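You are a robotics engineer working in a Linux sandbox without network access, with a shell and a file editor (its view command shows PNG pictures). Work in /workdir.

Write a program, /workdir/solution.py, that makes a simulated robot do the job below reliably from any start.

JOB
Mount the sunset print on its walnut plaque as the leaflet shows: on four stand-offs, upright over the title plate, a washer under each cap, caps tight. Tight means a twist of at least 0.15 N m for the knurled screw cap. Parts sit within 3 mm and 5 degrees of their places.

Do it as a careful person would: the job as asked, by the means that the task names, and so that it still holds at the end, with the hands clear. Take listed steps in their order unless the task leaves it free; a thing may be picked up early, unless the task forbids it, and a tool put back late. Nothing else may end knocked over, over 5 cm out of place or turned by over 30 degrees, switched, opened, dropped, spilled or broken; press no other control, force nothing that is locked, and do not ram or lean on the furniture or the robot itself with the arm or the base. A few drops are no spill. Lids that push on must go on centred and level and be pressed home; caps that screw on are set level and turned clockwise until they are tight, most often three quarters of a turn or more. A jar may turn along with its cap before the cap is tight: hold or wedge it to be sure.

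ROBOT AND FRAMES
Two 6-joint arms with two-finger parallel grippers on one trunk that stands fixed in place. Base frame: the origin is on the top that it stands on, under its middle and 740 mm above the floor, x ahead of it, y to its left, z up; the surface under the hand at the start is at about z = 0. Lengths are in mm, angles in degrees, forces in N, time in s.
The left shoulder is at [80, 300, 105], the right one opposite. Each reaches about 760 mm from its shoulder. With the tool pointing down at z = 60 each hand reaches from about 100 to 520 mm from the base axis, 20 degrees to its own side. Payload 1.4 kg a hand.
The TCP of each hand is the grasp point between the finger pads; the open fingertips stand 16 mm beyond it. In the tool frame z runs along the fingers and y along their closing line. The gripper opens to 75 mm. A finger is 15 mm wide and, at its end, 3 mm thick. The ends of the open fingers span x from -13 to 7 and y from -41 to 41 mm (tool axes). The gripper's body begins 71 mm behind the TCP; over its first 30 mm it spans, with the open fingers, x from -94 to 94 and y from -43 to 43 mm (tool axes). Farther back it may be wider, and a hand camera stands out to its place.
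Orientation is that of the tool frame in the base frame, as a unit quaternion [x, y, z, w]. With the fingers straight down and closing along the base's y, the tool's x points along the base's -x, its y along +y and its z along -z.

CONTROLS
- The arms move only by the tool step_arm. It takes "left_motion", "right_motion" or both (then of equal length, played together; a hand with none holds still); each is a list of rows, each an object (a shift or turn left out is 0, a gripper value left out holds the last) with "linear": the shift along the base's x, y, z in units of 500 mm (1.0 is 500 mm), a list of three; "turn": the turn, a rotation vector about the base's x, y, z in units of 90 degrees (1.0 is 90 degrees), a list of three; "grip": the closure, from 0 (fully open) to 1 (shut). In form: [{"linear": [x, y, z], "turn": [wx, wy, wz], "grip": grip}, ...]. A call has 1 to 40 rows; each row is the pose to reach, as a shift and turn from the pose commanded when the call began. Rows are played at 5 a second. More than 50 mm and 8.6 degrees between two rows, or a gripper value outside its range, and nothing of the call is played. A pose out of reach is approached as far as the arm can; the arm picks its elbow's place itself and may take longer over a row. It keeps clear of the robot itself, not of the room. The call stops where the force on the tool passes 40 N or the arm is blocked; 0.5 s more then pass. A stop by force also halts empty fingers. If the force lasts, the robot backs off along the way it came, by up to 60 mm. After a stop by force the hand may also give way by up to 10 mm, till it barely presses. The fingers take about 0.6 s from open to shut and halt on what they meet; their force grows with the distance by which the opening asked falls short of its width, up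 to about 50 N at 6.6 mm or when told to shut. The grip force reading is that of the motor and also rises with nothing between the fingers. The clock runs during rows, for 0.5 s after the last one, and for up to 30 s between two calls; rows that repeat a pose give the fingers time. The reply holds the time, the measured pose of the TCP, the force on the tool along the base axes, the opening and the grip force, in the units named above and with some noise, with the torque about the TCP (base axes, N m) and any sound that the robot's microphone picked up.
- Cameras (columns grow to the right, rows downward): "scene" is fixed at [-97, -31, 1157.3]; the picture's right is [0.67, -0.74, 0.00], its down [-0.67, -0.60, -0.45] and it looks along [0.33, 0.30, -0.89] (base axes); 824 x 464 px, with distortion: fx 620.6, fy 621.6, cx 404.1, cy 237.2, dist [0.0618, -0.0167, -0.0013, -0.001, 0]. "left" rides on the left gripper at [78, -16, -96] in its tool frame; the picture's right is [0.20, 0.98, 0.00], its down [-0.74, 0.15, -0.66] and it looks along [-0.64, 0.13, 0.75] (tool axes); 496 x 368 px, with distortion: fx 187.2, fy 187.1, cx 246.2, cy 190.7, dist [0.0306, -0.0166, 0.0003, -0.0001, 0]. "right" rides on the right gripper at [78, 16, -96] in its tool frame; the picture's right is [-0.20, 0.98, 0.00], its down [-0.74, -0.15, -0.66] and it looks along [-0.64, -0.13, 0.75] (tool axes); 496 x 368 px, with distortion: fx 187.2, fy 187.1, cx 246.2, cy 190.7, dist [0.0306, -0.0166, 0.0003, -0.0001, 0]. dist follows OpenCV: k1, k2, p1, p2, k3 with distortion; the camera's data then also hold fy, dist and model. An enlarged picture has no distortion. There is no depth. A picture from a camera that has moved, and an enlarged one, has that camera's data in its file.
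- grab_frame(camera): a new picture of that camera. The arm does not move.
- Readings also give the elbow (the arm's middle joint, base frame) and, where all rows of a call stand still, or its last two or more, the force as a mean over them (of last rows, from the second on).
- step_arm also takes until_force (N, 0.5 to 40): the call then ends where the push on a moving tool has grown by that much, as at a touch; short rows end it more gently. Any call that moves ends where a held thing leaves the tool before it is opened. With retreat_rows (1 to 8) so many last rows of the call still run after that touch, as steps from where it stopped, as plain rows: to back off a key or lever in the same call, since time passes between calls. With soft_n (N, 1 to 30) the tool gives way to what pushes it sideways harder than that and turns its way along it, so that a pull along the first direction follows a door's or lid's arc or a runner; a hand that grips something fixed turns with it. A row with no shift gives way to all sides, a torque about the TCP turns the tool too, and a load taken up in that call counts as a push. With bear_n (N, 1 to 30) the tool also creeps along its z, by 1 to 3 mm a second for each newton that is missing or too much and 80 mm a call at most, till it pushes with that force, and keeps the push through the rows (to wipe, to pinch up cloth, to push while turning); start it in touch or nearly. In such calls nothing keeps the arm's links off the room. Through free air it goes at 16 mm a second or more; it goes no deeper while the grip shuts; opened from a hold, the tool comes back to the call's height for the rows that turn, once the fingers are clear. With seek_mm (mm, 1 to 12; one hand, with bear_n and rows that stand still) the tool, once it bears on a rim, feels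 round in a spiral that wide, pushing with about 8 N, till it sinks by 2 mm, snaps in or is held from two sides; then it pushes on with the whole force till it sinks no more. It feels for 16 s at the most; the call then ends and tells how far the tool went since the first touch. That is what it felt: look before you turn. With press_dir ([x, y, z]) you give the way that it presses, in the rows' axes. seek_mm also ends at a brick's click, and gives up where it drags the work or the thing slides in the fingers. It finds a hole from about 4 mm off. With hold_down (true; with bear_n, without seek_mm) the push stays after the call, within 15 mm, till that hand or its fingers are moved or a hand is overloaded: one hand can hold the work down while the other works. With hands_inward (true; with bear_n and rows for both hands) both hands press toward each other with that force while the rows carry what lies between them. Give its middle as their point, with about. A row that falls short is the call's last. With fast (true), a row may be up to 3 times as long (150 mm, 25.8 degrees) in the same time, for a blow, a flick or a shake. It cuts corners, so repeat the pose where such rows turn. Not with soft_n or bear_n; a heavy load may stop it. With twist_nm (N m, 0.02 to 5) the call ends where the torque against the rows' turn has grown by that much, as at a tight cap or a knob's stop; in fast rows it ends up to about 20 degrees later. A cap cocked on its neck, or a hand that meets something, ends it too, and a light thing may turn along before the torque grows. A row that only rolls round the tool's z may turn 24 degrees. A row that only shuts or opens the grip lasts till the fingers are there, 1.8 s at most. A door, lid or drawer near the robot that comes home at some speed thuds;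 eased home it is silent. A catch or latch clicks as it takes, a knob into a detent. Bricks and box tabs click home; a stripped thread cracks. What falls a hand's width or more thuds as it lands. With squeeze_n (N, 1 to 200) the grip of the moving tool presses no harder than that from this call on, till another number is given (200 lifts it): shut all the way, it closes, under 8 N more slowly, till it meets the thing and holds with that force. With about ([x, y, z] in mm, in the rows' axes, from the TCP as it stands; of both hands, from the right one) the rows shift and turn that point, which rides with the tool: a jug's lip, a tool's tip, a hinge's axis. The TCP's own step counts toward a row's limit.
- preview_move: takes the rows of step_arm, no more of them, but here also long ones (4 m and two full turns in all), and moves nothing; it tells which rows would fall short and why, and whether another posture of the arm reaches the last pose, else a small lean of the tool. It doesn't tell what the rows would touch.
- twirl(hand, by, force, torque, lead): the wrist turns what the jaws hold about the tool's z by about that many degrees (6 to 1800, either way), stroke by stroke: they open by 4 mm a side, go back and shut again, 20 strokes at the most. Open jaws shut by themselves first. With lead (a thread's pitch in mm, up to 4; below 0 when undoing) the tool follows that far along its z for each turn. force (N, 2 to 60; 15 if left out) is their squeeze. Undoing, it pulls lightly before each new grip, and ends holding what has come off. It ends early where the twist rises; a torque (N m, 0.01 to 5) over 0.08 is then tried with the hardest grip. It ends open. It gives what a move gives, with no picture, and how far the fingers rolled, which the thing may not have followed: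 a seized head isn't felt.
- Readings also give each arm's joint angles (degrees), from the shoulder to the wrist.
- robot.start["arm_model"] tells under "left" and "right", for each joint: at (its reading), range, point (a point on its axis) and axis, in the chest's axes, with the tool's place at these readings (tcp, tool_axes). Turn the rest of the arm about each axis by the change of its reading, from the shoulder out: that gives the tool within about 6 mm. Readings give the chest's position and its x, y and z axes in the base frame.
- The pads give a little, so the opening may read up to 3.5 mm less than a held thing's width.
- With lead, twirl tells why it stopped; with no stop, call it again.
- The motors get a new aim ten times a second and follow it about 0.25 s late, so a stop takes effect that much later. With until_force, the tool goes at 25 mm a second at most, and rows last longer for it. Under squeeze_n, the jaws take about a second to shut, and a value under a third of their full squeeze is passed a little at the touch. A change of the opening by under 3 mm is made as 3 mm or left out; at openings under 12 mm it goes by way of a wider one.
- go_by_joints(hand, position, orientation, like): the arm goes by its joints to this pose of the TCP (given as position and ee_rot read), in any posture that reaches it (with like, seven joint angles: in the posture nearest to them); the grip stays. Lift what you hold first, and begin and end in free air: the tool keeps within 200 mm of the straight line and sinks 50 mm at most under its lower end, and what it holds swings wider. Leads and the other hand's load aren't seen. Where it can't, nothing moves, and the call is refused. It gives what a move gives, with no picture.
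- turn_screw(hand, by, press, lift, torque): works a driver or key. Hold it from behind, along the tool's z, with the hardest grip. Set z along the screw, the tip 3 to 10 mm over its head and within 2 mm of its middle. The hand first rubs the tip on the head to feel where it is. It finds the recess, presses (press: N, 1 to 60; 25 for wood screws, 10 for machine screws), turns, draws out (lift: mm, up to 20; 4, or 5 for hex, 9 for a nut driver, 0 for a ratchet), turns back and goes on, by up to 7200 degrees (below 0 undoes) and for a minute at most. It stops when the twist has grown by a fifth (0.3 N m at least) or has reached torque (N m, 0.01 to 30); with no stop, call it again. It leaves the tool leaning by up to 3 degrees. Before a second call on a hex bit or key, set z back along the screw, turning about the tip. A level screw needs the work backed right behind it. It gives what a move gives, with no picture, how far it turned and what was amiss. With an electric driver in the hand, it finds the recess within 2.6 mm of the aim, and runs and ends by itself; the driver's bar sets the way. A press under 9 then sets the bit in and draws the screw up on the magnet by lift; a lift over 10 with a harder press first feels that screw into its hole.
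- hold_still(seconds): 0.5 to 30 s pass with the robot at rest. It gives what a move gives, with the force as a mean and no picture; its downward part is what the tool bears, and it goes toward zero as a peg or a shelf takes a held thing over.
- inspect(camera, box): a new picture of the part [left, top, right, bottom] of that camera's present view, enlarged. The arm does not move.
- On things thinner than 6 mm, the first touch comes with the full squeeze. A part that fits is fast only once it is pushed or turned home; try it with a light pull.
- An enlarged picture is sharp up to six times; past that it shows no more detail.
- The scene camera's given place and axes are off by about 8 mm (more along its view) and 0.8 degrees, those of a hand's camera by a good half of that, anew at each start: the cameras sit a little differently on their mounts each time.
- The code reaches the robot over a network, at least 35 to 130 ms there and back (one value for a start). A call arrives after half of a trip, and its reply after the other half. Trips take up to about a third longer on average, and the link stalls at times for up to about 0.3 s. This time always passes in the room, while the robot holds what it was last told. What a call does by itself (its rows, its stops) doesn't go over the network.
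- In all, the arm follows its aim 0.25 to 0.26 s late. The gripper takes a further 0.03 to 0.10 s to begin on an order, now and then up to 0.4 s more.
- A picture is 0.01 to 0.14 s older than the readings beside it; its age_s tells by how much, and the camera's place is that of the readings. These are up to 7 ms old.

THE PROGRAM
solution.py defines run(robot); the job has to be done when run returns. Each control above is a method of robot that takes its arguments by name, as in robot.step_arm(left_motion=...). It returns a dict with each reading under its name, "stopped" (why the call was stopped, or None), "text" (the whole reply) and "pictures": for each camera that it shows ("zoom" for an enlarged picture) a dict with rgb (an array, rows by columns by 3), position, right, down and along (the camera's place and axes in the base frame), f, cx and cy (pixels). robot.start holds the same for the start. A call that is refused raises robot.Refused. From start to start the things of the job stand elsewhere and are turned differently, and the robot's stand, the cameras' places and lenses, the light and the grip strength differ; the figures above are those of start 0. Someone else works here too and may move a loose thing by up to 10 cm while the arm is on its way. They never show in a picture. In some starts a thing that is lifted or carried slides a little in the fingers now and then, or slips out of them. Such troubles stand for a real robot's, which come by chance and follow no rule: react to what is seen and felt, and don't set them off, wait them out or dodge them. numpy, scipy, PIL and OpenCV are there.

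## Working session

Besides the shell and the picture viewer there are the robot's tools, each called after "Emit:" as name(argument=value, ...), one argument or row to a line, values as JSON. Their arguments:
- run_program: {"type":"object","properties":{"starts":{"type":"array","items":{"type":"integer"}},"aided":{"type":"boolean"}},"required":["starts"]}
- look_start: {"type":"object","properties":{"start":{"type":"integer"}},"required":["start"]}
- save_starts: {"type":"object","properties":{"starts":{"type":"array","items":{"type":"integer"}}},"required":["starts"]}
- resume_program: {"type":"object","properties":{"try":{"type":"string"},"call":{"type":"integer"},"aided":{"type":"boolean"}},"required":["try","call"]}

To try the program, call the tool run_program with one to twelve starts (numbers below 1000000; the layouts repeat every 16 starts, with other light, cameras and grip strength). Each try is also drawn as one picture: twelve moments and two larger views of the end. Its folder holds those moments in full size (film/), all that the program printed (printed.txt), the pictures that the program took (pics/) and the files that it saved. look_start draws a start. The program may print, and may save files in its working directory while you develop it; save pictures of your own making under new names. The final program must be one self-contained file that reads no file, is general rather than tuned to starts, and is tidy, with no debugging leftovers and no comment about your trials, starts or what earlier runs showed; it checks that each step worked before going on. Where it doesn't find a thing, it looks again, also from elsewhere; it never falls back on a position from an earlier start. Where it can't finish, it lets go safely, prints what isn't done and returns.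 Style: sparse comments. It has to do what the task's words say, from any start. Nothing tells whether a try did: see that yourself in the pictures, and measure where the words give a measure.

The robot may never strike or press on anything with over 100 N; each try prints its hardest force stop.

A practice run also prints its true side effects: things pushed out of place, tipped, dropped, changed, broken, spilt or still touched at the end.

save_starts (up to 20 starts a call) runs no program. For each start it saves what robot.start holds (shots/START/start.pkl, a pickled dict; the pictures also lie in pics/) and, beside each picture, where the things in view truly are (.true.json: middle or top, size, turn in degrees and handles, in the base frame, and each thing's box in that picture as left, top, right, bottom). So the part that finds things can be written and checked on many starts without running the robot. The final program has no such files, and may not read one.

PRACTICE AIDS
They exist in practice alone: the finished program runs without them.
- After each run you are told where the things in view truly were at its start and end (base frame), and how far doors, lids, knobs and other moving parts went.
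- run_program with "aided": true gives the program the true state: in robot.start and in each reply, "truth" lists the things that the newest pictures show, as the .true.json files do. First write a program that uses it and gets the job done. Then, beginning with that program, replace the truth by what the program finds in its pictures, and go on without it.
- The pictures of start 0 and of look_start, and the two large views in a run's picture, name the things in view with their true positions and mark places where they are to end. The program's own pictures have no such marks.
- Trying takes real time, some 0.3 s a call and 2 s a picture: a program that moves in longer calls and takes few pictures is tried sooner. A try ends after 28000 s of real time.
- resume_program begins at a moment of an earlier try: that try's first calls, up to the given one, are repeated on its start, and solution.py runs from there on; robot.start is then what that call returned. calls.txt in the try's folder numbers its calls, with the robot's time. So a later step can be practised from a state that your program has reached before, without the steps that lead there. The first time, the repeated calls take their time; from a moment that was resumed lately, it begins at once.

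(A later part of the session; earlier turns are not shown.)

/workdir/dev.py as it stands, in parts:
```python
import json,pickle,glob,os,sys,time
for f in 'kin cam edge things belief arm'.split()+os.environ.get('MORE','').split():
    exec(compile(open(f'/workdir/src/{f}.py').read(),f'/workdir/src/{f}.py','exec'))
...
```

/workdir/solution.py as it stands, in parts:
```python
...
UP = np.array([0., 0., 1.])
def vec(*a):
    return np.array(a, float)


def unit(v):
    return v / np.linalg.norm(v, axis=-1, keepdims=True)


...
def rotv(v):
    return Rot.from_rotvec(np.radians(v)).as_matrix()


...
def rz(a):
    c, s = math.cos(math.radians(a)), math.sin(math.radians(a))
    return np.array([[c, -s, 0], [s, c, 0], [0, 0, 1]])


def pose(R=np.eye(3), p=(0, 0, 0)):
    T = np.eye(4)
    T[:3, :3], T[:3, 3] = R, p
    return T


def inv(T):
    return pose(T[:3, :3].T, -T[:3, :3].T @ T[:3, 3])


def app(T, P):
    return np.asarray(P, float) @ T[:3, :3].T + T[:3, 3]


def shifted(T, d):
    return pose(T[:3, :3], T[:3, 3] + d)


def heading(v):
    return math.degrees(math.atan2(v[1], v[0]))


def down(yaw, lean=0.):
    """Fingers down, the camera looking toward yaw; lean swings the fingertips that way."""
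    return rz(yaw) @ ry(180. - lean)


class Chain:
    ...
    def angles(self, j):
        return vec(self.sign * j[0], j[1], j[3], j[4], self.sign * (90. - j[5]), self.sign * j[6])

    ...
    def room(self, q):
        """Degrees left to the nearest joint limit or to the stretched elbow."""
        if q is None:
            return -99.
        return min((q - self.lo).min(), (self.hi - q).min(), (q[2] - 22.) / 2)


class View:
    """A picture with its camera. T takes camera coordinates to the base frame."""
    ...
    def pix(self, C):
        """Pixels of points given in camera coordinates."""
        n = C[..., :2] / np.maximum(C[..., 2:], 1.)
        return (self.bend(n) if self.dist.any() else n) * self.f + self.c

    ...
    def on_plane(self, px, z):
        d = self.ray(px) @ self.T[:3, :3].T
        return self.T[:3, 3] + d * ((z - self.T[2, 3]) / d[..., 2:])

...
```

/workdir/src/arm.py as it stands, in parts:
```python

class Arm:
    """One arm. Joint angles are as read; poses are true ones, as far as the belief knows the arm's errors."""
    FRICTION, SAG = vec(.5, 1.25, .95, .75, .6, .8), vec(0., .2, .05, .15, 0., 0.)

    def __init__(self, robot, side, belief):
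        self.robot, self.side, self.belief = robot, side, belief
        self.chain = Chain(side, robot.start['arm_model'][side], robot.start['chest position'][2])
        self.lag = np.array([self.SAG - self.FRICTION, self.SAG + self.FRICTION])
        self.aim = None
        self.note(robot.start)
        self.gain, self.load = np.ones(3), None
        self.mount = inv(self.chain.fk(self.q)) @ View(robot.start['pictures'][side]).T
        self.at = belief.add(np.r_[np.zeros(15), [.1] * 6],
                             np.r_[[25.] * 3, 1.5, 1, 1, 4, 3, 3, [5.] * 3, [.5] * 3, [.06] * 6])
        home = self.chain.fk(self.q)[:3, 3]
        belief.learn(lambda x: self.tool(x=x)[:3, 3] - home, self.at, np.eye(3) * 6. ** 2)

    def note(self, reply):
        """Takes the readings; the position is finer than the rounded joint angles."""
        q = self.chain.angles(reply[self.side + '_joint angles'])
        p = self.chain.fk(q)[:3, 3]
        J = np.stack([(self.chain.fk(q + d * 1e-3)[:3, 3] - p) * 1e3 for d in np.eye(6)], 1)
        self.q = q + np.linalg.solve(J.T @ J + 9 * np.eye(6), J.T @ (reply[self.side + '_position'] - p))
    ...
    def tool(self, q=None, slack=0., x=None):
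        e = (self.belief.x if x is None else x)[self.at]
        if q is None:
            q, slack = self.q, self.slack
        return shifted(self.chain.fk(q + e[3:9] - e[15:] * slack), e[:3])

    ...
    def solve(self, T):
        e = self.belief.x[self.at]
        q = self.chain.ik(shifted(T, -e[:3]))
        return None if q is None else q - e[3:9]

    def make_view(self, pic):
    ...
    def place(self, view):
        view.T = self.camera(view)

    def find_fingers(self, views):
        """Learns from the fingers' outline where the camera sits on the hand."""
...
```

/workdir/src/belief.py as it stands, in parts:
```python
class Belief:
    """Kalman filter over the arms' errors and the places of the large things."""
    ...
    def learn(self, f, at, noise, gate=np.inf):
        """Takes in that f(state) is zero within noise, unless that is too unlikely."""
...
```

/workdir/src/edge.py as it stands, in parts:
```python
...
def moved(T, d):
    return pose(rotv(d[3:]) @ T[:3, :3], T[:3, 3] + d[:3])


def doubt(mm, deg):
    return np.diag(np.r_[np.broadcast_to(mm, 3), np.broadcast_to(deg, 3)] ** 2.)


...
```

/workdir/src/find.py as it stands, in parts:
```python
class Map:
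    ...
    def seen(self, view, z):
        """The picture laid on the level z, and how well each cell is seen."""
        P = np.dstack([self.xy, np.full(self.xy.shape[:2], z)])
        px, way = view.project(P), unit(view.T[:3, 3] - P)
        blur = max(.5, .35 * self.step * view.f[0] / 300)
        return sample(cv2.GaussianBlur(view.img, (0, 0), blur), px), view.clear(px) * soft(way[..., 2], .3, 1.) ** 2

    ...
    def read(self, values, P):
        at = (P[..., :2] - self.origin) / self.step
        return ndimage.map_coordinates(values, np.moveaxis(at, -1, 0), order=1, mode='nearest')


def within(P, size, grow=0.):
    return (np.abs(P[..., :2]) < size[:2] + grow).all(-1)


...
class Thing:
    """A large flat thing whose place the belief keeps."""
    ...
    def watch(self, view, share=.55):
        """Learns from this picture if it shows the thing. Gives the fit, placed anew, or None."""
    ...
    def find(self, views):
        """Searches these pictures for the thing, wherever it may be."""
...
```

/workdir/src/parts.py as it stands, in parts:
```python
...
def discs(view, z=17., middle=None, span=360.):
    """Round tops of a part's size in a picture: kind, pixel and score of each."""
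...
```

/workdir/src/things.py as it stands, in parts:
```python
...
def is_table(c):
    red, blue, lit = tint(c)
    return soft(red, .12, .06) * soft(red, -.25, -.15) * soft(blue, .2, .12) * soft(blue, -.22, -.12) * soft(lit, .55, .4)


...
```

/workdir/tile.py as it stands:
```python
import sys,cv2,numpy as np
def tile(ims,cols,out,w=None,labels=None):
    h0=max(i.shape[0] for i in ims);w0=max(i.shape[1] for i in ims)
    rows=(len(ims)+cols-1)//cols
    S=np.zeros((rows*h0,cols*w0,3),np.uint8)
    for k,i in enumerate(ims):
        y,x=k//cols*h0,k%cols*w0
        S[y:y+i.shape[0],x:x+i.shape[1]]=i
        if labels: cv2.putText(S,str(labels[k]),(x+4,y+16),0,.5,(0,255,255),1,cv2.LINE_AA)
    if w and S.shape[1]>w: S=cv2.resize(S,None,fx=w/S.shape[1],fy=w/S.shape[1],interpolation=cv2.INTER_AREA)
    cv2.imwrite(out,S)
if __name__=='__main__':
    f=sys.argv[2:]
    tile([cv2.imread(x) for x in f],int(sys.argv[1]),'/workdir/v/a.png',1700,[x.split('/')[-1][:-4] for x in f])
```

View /workdir/v/a.png

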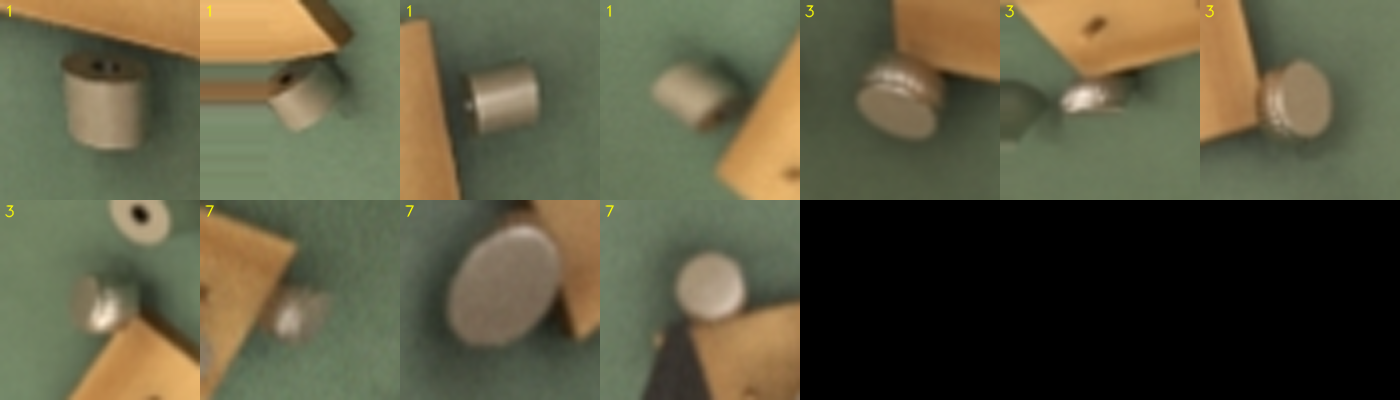

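```bash
cd /workdir
cat >> src/arm.py <<'E'

    def call(self, name, **args):
        reply = getattr(self.robot, name)(**args)
        self.note(reply)
        return reply

    def play(self, aims, grip=None, **options):
        """Plays joint aims as rows. Gives the reason if the arm was stopped."""
        fk, rows, last = self.chain.fk, [], self.aim
        for aim in aims:
            aim = np.clip(aim, self.chain.lo + .1, self.chain.hi - .1)
            n = int(stride(fk(aim), fk(last)) / 46) + 1
            rows += [last + (aim - last) * (i + 1) / n for i in range(n)]
            last = aim
        for i in range(0, len(rows), 40):
            part = rows[i:i + 40]
            steps = [gap(fk(aim), fk(self.aim)) for aim in part]
            motion = [{'linear': (d[:3] / 500).tolist(), 'turn': (d[3:] / 90).tolist()} for d in steps]
            if grip is not None:
                motion = [dict(row, grip=1 - grip / 75) for row in motion]
            self.aim = part[-1]
            reply = self.call('step_arm', **{self.side + '_motion': motion}, **options)
            if reply['stopped'] or 'out of reach' in reply['text']:
                self.aim = self.q
                return reply['stopped'] or 'out of reach'
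        return None

    def follow(self, path, pace=34., **options):
        """Goes through these joint angles, aiming ahead by what friction holds back."""
        points = np.array([self.q, *path])
        tools = [self.chain.fk(q) for q in points]
        lengths = [max(stride(a, b), 4 * np.abs(p - q).max(), 1e-3)
                   for a, b, p, q in zip(tools, tools[1:], points, points[1:])]
        marks = np.r_[0, np.cumsum(lengths)]
        left, stops = min(1.5, pace), [marks[-1]]
        while stops[0] > 1.3 * left:
            stops.insert(0, stops[0] - left)
            left = min(3 * left, pace)
        stops = np.union1d(stops, [m for m, d in zip(marks[1:], lengths) if d > 20])
        ahead, last, aims = self.aim - self.q, self.q, []
        for s in stops:
            q = vec(*(np.interp(s, marks, column) for column in points.T))
            way = np.where(np.abs(points[-1] - points[0]) + np.ptp(points, axis=0) > .3, np.sign(q - last), 0)
            ahead = np.where(way > 0, self.lag[1], np.where(way < 0, self.lag[0], ahead))
            aims.append(q + ahead)
            last = q
        stopped = self.play(aims + aims[-1:], **options)
        for j in np.nonzero(np.abs(points[-1] - points[-2]) > 1.5)[0]:
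            side, lag = int(points[-1, j] > points[-2, j]), self.aim[j] - self.q[j]
            if not stopped and abs(lag - self.lag[side, j]) < .7:
                self.lag[side, j] += .15 * (lag - self.lag[side, j])
        return stopped

    def straight(self, T, start=None):
        """Joint angles along a straight line to this pose, or None."""
        start = self.tool() if start is None else start
        n = int(stride(T, start) / 12) + 1
        path = [self.solve(moved(start, gap(T, start) * (i + 1) / n)) for i in range(n)]
        return None if min(map(self.chain.room, path)) < -1.5 else path

    def slide(self, T, pace=12., within=None, **options):
        """Goes straight to a pose, and corrects until it is within so many mm."""
        for _ in range(5):
            path = self.straight(T)
            if path is None:
                raise Setback('a pose is out of reach')
            stopped = self.follow(path, pace, **options)
            if stopped or within is None or np.linalg.norm(gap(T, self.tool())[:3]) < within:
                return stopped
        return None

    def grip(self, width, **options):
        self.play([self.aim] * 2, grip=width, **options)

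    def picture(self, name, **args):
        """A picture taken at rest."""
        for _ in range(3):
            pic, = getattr(self.robot, name)(camera=self.side, **args)['pictures'].values()
            if stride(View(pic).T, self.chain.fk(self.q) @ self.mount) < 1.2:
                break
            self.call('hold_still', seconds=.5)
        return self.make_view(pic)

    def look(self):
        self.wide = self.picture('grab_frame')
        return self.wide

    def zoom(self, point, span):
        """An enlarged picture, span mm wide at this point."""
        wide = self.wide
        C = app(inv(self.tool() @ self.lens()), point)
        half = np.clip(span / 2 * wide.f[0] / C[2], wide.w / 12, wide.w / 2) * vec(1., wide.h / wide.w)
        middle = np.clip(wide.pix(C), half, vec(wide.w, wide.h) - half)
        return self.picture('inspect', box=[int(round(v)) for v in (*(middle - half), *(middle + half))])
E
python3 - <<'E'
s=open('src/arm.py').read()
s=s.replace('''

class Arm:''','''

class Setback(Exception):
    """A step went wrong in a way that another try may mend."""


def stride(A, B):
    """The size of a step between two poses in mm, a turn counted like the shift that takes as long."""
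    d = gap(A, B)
    return max(np.linalg.norm(d[:3]), 5.6 * np.linalg.norm(d[3:]))


class Arm:''',1)
s=s.replace('''        self.mount = inv(self.chain.fk(self.q)) @ View(robot.start['pictures'][side]).T
        self.at = belief.add(np.r_[np.zeros(15), [.1] * 6],
                             np.r_[[25.] * 3, 1.5, 1, 1, 4, 3, 3, [5.] * 3, [.5] * 3, [.06] * 6])
        home = self.chain.fk(self.q)[:3, 3]
        belief.learn(lambda x: self.tool(x=x)[:3, 3] - home, self.at, np.eye(3) * 6. ** 2)
''','''        home = self.chain.fk(self.q)
        self.mount = inv(home) @ View(robot.start['pictures'][side]).T
        # base shift, joint offsets, camera shift and turn, backlash
        self.at = belief.add(np.r_[np.zeros(15), [.1] * 6],
                             np.r_[[25.] * 3, 1., 1., 1., 4., 3., 3., [6.] * 3, [.5] * 3, [.05] * 6])
        belief.learn(lambda x: gap(self.tool(x=x), home)[:3], self.at, doubt(4., 0.)[:3, :3])
        self.wide = self.make_view(robot.start['pictures'][side])
''')
open('src/arm.py','w').write(s)
E
cat > src/room.py <<'E'


def hand_points(arm, width):
    """Balls (x, y, z, radius) that stand for the hand, in the tool frame."""
    out = []
    for z, far, thick in ((16, -5, 2.5), (8, -14.5, 3), (0, -20, 4.2), (-15, -30, 6.5), (-30, -40, 12), (-45, -50, 18),
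                          (-62, -62, 26)):
        out += [(x, s * (width / 2 + y), z, 0) for x in np.linspace(far, 7 - .06 * z, 3 if z > -20 else 4)
                for y in (0, thick) for s in (-1, 1)]
    out += [(x, y, z, 12) for x in (-78, -44, -10) for y in (-34, 0, 34) for z in (-80, -95)]
    lens = arm.lens()[:3, 3]
    out += [(*lens, 22), (*(lens + (-10, 0, -25)), 22), (20, lens[1] / 2, -125, 20), (-44, 0, -125, 40), (-44, 0, -166, 38)]
    if arm.load is not None:
        out += [(*p, 0) for p in arm.load]
    return vec(*out)


def arm_points(arm, path, width):
    """Balls on the hand, wrist and forearm, for each of these joint angles."""
    hand, errors, out = hand_points(arm, width), arm.belief.x[arm.at], []
    for q in path:
        frames = arm.chain.frames(q + errors[3:9])
        fore = np.linspace(frames[3][:3, 3], frames[2][:3, 3], 5)[:4]
        out.append(np.r_[np.c_[app(frames[6], hand[:, :3]) + errors[:3], hand[:, 3]], np.c_[fore + errors[:3], [40] * 4]])
    return np.array(out)


class Room:
    """What the arms must keep clear of."""
    TRUNK, CLUTTER = (0., 0., 48., 900.), 32.

    def __init__(self):
        self.grid, self.blocks, self.posts = Map(8), [], []

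    def chart(self, views):
        """Where the top is bare, where things stand on it, and where it ends at the wall and the leaflets."""
        grid, bare = self.grid, 0
        for view in views:
            view.arm.place(view)
            c, weight = grid.seen(view, 0.)
            bare = bare + np.array([weight * is_table(c), weight])
        x, y = grid.xy[..., 0], grid.xy[..., 1]
        bare = ndimage.binary_opening((bare[0] > .3 * bare[1]) & (bare[1] > .002), np.ones((2, 2)))
        self.wall = y[0][bare[(x[:, 0] > 80) & (x[:, 0] < 640)].sum(0) > 6].max()
        for T, size, _ in self.blocks:
            bare |= within(app(inv(T), np.dstack([grid.xy, 0 * x])), size, 30)
        for px, py, r, top in self.posts:
            bare |= np.hypot(x - px, y - py) < r + 18 + top / 3 * (top < 100)
        self.bare = bare
        tall = ndimage.binary_opening(~bare, np.ones((9, 9)), border_value=1) & (x > 400) & (y < self.wall - 30)
        front = ndimage.minimum_filter1d(np.where(tall, x, 720.).min(0), 5)
        self.front = lambda at: np.interp(at, y[0], front)
        self.open = ndimage.distance_transform_edt(bare | ~ndimage.binary_opening(~bare, np.ones((2, 2)))) * grid.step - 8

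    def distance(self, P, floor=True):
        """How far each ball is from the nearest thing; tall things count as 12 mm nearer."""
        x, y, z, r = np.moveaxis(P, -1, 0)
        d = np.minimum(self.wall - y, (self.front(y) + z / 2 - x) * .89) - 12
        d = np.minimum(d, np.maximum(self.grid.read(self.open, P), z - self.CLUTTER))
        for T, size, low in self.blocks:
            out = np.abs(app(inv(T), P[..., :3])[..., :2]) - size[:2]
            out = np.concatenate([out, np.maximum(z - size[2], low - z)[..., None]], -1)
            d = np.minimum(d, np.linalg.norm(np.maximum(out, 0), axis=-1) + np.minimum(out.max(-1), 0))
        for px, py, radius, top in [self.TRUNK, *self.posts]:
            side, over = np.hypot(x - px, y - py) - radius - 12 * (top > 100), z - top
            d = np.minimum(d, np.hypot(np.maximum(side, 0), np.maximum(over, 0)) + np.minimum(np.maximum(side, over), 0))
        return (np.minimum(d, z) if floor else d) - r

    def clearance(self, arm, path, width):
        """The least distance kept at each of these joint angles. Only the fingers may come down to the table."""
        P = arm_points(arm, path, width)
        d = np.minimum(self.distance(P, False), np.where(P[..., 3] > 0, P[..., 2] - P[..., 3], 8 * P[..., 2] + 8))
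        hand = P[:, :-4]
        own = np.hypot(*np.moveaxis(hand[..., :2] - arm.chain.base[:2], -1, 0)) - 48 - hand[..., 3]
        return np.minimum(d.min(1), own.min(1))

    def passes(self, arm, path, width, margin):
        """Whether a path in the joints keeps the margin, or near its ends what they keep."""
        dense = np.concatenate([np.linspace(a, b, int(np.abs(a - b).max() / 2) + 2) for a, b in zip(path, path[1:])])
        d = self.clearance(arm, dense, width)
        tips = np.array([arm.chain.fk(q)[:3, 3] for q in dense])
        need = [min(d[i], margin) - 1 + .15 * np.linalg.norm(tips - tips[i], axis=1) for i in (0, -1)]
        return (d >= np.minimum(np.minimum(*need), margin)).all()

    def route(self, arm, start, goal, width, margin=12.):
        """A clear path in the joints, or None."""
        def raised(q, by):
            return [q for q in [leaning(arm, shifted(arm.tool(q), by * UP))] if q is not None]

        def tucked(q):
            return [vec(q[0], 8., 84., 78., .5 * q[4], q[5])]

        choices = [([], []), (raised(start, 45), []), ([], raised(goal, 45)), (raised(start, 45), raised(goal, 45)),
                   (raised(start, 90), raised(goal, 90))]
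        choices += [(a + tucked(start), tucked(goal) + b) for a, b in choices[3:]]
        for a, b in choices:
            if self.passes(arm, [start, *a, *b, goal], width, margin):
                return [*a, *b, goal]
        rng = np.random.default_rng(0)
        for _ in range(60):
            a, b = choices[rng.integers(len(choices))]
            via = (start + goal) / 2 + rng.normal(0, 1, 6) * (15, 15, 20, 20, 25, 25) - (0, 10, 0, 0, 0, 0)
            if arm.chain.room(via) > 2 and self.passes(arm, [start, *a[:1], via, *b[:1], goal], width, margin):
                return [*a[:1], via, *b[:1], goal]
        return None


def leaning(arm, T, room=2.5):
    """Joint angles for this pose, the fingers swung outward as far as that takes."""
    across = np.cross(unit((T[:3, 3] - arm.chain.base) * [1, 1, 0]), UP)
    for lean in range(0, 49, 4):
        q = arm.solve(pose(rotv(lean * across) @ T[:3, :3], T[:3, 3]))
        if arm.chain.room(q) > room:
            return q
    return None
E
cat > src/scene.py <<'E'


class Part:
    """A small part as last seen: its middle, and how often and how well it has shown as each kind."""

    def __init__(self, middle):
        self.middle, self.votes, self.weight, self.axis = middle, {}, 0., UP

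    @property
    def kind(self):
        return max(self.votes, key=self.votes.get)


class Scene:
    """Both arms, and what they have seen."""

    def __init__(self, robot):
        self.robot, self.belief, self.room = robot, Belief(), Room()
        self.left, self.right = self.arms = [Arm(robot, side, self.belief) for side in ('left', 'right')]
        self.plaque = Thing(self.belief, plaque_model, plaque_pattern, 0., PLAQUE[2])
        self.board = Thing(self.belief, board_model, board_pattern, 0., BOARD[2])
        self.print = Thing(self.belief, print_model, print_pattern, PRINT[2], PRINT[2])
        self.things = [self.plaque, self.board, self.print]
        self.parts, self.views, self.rest = [], {arm: [arm.wide] for arm in self.arms}, None
        self.chart()

    def other(self, arm):
        return self.right if arm is self.left else self.left

    def furnish(self, arm=None, without=()):
        """Tells the room what stands in it, the other arm included."""
        blocks, posts = [], [(*a.chain.base[:2], 50., 450.) for a in self.arms if a is not arm]
        if self.plaque.known:
            blocks.append((self.plaque.pose(), PLAQUE, -1.))
            posts += [(*p[:2], 3., p[2]) for p in app(self.plaque.pose(), STUDS)]
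        if self.board.known:
            blocks.append((self.board.pose(), BOARD, -1.))
            posts += [(*p[:2], 3., 21.) for p in self.pins()]
        if self.print.known:
            blocks.append((self.print.pose(), PRINT, -1.))
        posts += [(*p.middle[:2], 11. + 4 * (p.axis[2] < .97), p.middle[2] + max(p.kind.height / 2, 12 * (p.axis[2] < .97)))
                  for p in self.parts if p not in without]
        if arm is not None:
            idle = self.other(arm)
            posts += [(*p[:2], p[3], 450.) for p in arm_points(idle, [idle.q], idle.width)[0] if p[3] > 15]
        self.room.blocks, self.room.posts = blocks, posts

    def pins(self):
        return app(self.board.pose(), [(x, y, 0.) for x in (-78, -26, 26, 78) for y in (-58, 58)])

    def chart(self):
        self.furnish()
        self.room.chart([view for views in self.views.values() for view in views])

    def support(self, p):
        """The height of what lies under this point."""
        for thing, size in ((self.plaque, PLAQUE), (self.board, BOARD)):
            if thing.known and within(app(inv(thing.pose()), p), size):
                return size[2]
        return 0.

    def travel(self, arm, goal, width=None, pace=34.):
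        width = arm.width if width is None else width
        self.furnish(arm)
        path = self.room.route(arm, arm.q, goal, max(width, arm.width) if arm.load is None else arm.width)
        if path is None:
            raise Setback('no clear path')
        if arm.follow(path, pace, **({} if arm.load is not None else {'grip': width})):
            raise Setback('the arm was stopped on its way')

    def park(self, arm):
        away = -arm.chain.sign
        self.travel(arm, vec(12. * away, -12., 98., 80., 0., 60. * away))

    def survey(self, arm):
        """Sweeps the hand's camera over the table, from the middle outward as far as the wall allows."""
        away, views = -arm.chain.sign, []
        for bearing in (5, -25, -55, 0, 32, 60):
            if bearing:
                bearing *= away
                goal = leaning(arm, pose(down(bearing - 90 * away, -25), rz(bearing) @ vec(330, 0, 40) + arm.chain.base))
                self.furnish(arm)
                if self.room.clearance(arm, [goal], 0.)[0] < 12:
                    continue
                self.travel(arm, goal, 0.)
                views.append(arm.look())
            if bearing in (0, 32 * away, 60 * away):
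                self.take_in(arm, views)
        self.take_in(arm, views)
        self.list_parts(views)
        self.chart()

    def take_in(self, arm, views):
        fresh = [view for view in views if view not in self.views[arm]]
        if len(self.views[arm]) == 1:
            arm.find_fingers(self.views[arm] + views)
        self.views[arm] += fresh
        for thing in self.things:
            if thing.known:
                for view in sorted(fresh, key=lambda v: np.linalg.norm(gap(v.T, thing.pose())[:2])):
                    thing.watch(view)
            elif fresh:
                thing.find(views)
        self.chart()

    def list_parts(self, views):
        for view in views:
            view.arm.place(view)
            for kind, px, score, weight, _ in discs(view):
                top = view.on_plane(px, 17.)
                pinned = self.board.known and np.linalg.norm(self.pins()[:, :2] - top[:2], axis=1).min() < 9
                if score < .7 or kind is WASHER and not pinned:
                    continue
                z = 20. if kind is WASHER else self.support(top) + kind.height
                middle = view.on_plane(px, z) - UP * kind.height / 2
                part = next((p for p in self.parts if np.linalg.norm((p.middle - middle)[:2]) < 15), None)
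                if part is None:
                    self.parts.append(part := Part(middle))
                part.votes[kind] = part.votes.get(kind, 0.) + score ** 4 * math.sqrt(weight)
                if weight * score > part.weight:
                    part.middle, part.weight = middle, weight * score
E
cat > exp/base.py <<'E'


import pickle,time,traceback
np.set_printoptions(precision=2,suppress=True,linewidth=170)
class Log:
    def __init__(s,robot):
        s.r=robot; s.log=[]; s.start=robot.start; s.Refused=robot.Refused; s.tag=None; s.truth={}; s.keep=[]
        s.log.append(dict(name='start',args={},out={k:v for k,v in robot.start.items() if k!='pictures'},tag=None))
    def __getattr__(s,n):
        def f(**k):
            o=getattr(s.r,n)(**k)
            for t in o.get('truth') or []: s.truth[(t['name'],tuple(t['centre']))]=t
            s.log.append(dict(name=n,args=k,out={a:b for a,b in o.items() if a!='pictures'},tag=s.tag))
            if o['stopped'] or 'out of reach' in o['text']: print('  !',len(s.log)-1,n,o['stopped'],[l[:200] for l in o['text'].split('\n') if 'reach' in l])
            return o
        return f
    def stash(s,tag,v,**k):
        v.arm.place(v);d={a:b for a,b in v.__dict__.items() if a not in('arm','img')};d['open']=d['open'].astype(np.uint8)
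        s.keep.append(dict(tag=tag,view=d,lens=v.arm.lens(),side=v.arm.side,call=len(s.log)-1,**k))
    def save(s):
        pickle.dump(s.log,open('log.pkl','wb'));pickle.dump((s.keep,list(s.truth.values())),open('keep.pkl','wb'))
def run(robot):
    r=Log(robot)
    try: main(r)
    finally: r.save()
E
cat > exp/e6.py <<'E'
def main(r):
    S=Scene(r)
    S.survey(S.left);S.park(S.left);S.survey(S.right);S.park(S.right)
    print('wall',S.room.wall,[t.known for t in S.things],[(p.kind.name[0],round(float(max(p.votes.values())),1)) for p in S.parts])
    for a in S.arms: print(S.belief.x[a.at][:15])
    pickle.dump((S.room.bare,S.room.front(S.room.grid.xy[0,:,1]),S.room.wall),open('room.pkl','wb'))
    todo=[p for p in S.parts if p.kind is not WASHER]+[p for p in S.parts if p.kind is WASHER][:1]
    near=lambda p:min(S.arms,key=lambda a:np.linalg.norm((p.middle-a.chain.base)[:2]))
    for arm in S.arms:
        for p in sorted([p for p in todo if near(p) is arm],key=lambda p:heading(p.middle-arm.chain.base)):
            az=heading(p.middle-arm.chain.base);S.furnish(arm);best=[]
            for yaw in range(-90,91,30):
                q=leaning(arm,pose(down(az+yaw),p.middle*[1,1,0]+(0,0,80)))
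                if q is not None: best.append((min(S.room.clearance(arm,[q],40.)[0],15)-np.abs(q-arm.q).max()/100,yaw,q))
            c,yaw,q=max(best,key=lambda b:b[0])
            try: S.travel(arm,q,40.)
            except Setback as e: print('setback',e,p.middle,c);continue
            r.stash('near',arm.zoom(p.middle,60),middle=p.middle,kind=p.kind.name,board=S.board.pose(),err=arm.q-q,terr=gap(arm.tool(),arm.tool(q)))
        S.park(arm)
E
cat > build.sh <<'E'
#!/bin/bash
cd /workdir
S=""; for m in kin cam edge things belief arm find parts room scene $MODS; do S="$S src/$m.py"; done
if [ -n "$1" ]; then cat $S exp/base.py exp/$1.py > solution.py; else cat $S > solution.py; fi
python3 -m py_compile solution.py && wc -l solution.py
E
chmod +x build.sh; sed -i "s/'kin cam edge things belief arm'/'kin cam edge things belief arm find parts room scene'/" dev.py; ./build.sh e6
```

```text
1170 solution.py
```

Emit:
run_program(
  starts=[1],
  aided=true,
)

```text
start 1: the program ran to its end; ended at 93 s after 52 calls; force stops 0; side effects: none; picture: runs/011_start1/film.png
truly, at the start (base frame, mm): walnut plaque middle [270.0, 391.0, 25.0], turned -67.0 degrees; sunset metal print middle [385.0, 696.0, 41.0], turned -103.0 degrees; stand-off barrel middle [182.0, 163.0, 10.0], turned 97.0 degrees; nylon washer middle [265.0, 188.0, 19.0], turned -180.0 degrees; stand-off barrel middle [425.0, 186.0, 10.0], turned -90.0 degrees; nylon washer middle [265.0, 136.0, 19.0], turned -180.0 degrees; stand-off barrel middle [351.0, 99.0, 18.0], turned 166.0 degrees; nylon washer middle [265.0, 84.0, 19.0], turned -180.0 degrees; stand-off barrel middle [536.0, 185.0, 10.0], turned -151.0 degrees; nylon washer middle [265.0, 32.0, 19.0], turned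 -180.0 degrees; knurled screw cap middle [456.0, 332.0, 6.0], turned 3.0 degrees; knurled screw cap middle [197.0, -2.0, 6.0], turned 130.0 degrees; knurled screw cap middle [441.0, 79.0, 6.0], turned -69.0 degrees; knurled screw cap middle [370.0, 23.0, 14.0], turned -89.0 degrees; window frame middle [463.0, -210.0, 14.0], turned -92.0 degrees; transfer card middle [291.0, -205.0, 14.0], turned -87.0 degrees
truly, at the end (base frame, mm): walnut plaque middle [270.0, 391.0, 25.0], turned -67.0 degrees; sunset metal print middle [385.0, 696.0, 41.0], turned -103.0 degrees; stand-off barrel middle [182.0, 163.0, 10.0], turned 97.0 degrees; nylon washer middle [265.0, 188.0, 19.0], turned -180.0 degrees; stand-off barrel middle [425.0, 186.0, 10.0], turned -90.0 degrees; nylon washer middle [265.0, 136.0, 19.0], turned -180.0 degrees; stand-off barrel middle [351.0, 99.0, 18.0], turned 166.0 degrees; nylon washer middle [265.0, 84.0, 19.0], turned -180.0 degrees; stand-off barrel middle [536.0, 185.0, 10.0], turned -151.0 degrees; nylon washer middle [265.0, 32.0, 19.0], turned -180.0 degrees; knurled screw cap middle [456.0, 332.0, 6.0], turned 3.0 degrees; knurled screw cap middle [197.0, -2.0, 6.0], turned 130.0 degrees; knurled screw cap middle [441.0, 79.0, 6.0], turned -69.0 degrees; knurled screw cap middle [370.0, 23.0, 14.0], turned -89.0 degrees; register board middle [298.0, -480.0, 15.0], turned -90.0 degrees; transfer card middle [291.0, -205.0, 14.0], turned -87.0 degrees
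wall 976 [np.True_, np.True_, np.True_] [('b', 1.8), ('c', 0.9), ('c', 0.1), ('c', 0.2), ('c', 0.2), ('w', 2.0), ('c', 1.0), ('c', 2.0), ('b', 1.0), ('w', 1.7), ('w', 1.4), ('b', 1.5), ('c', 1.4), ('w', 1.2), ('c', 0.1), ('c', 1.0), ('c', 0.2)]
[ 3.64  2.15  0.47  0.25  0.07  0.11  0.63 -0.88 -1.37  4.15  1.26 -0.31 -0.29 -0.04 -0.09]
[-4.55 -2.24 -3.31  0.18 -0.16 -0.04 -1.06  0.21  0.61  3.18 -2.13 -6.36  0.1   0.08  0.04]
```

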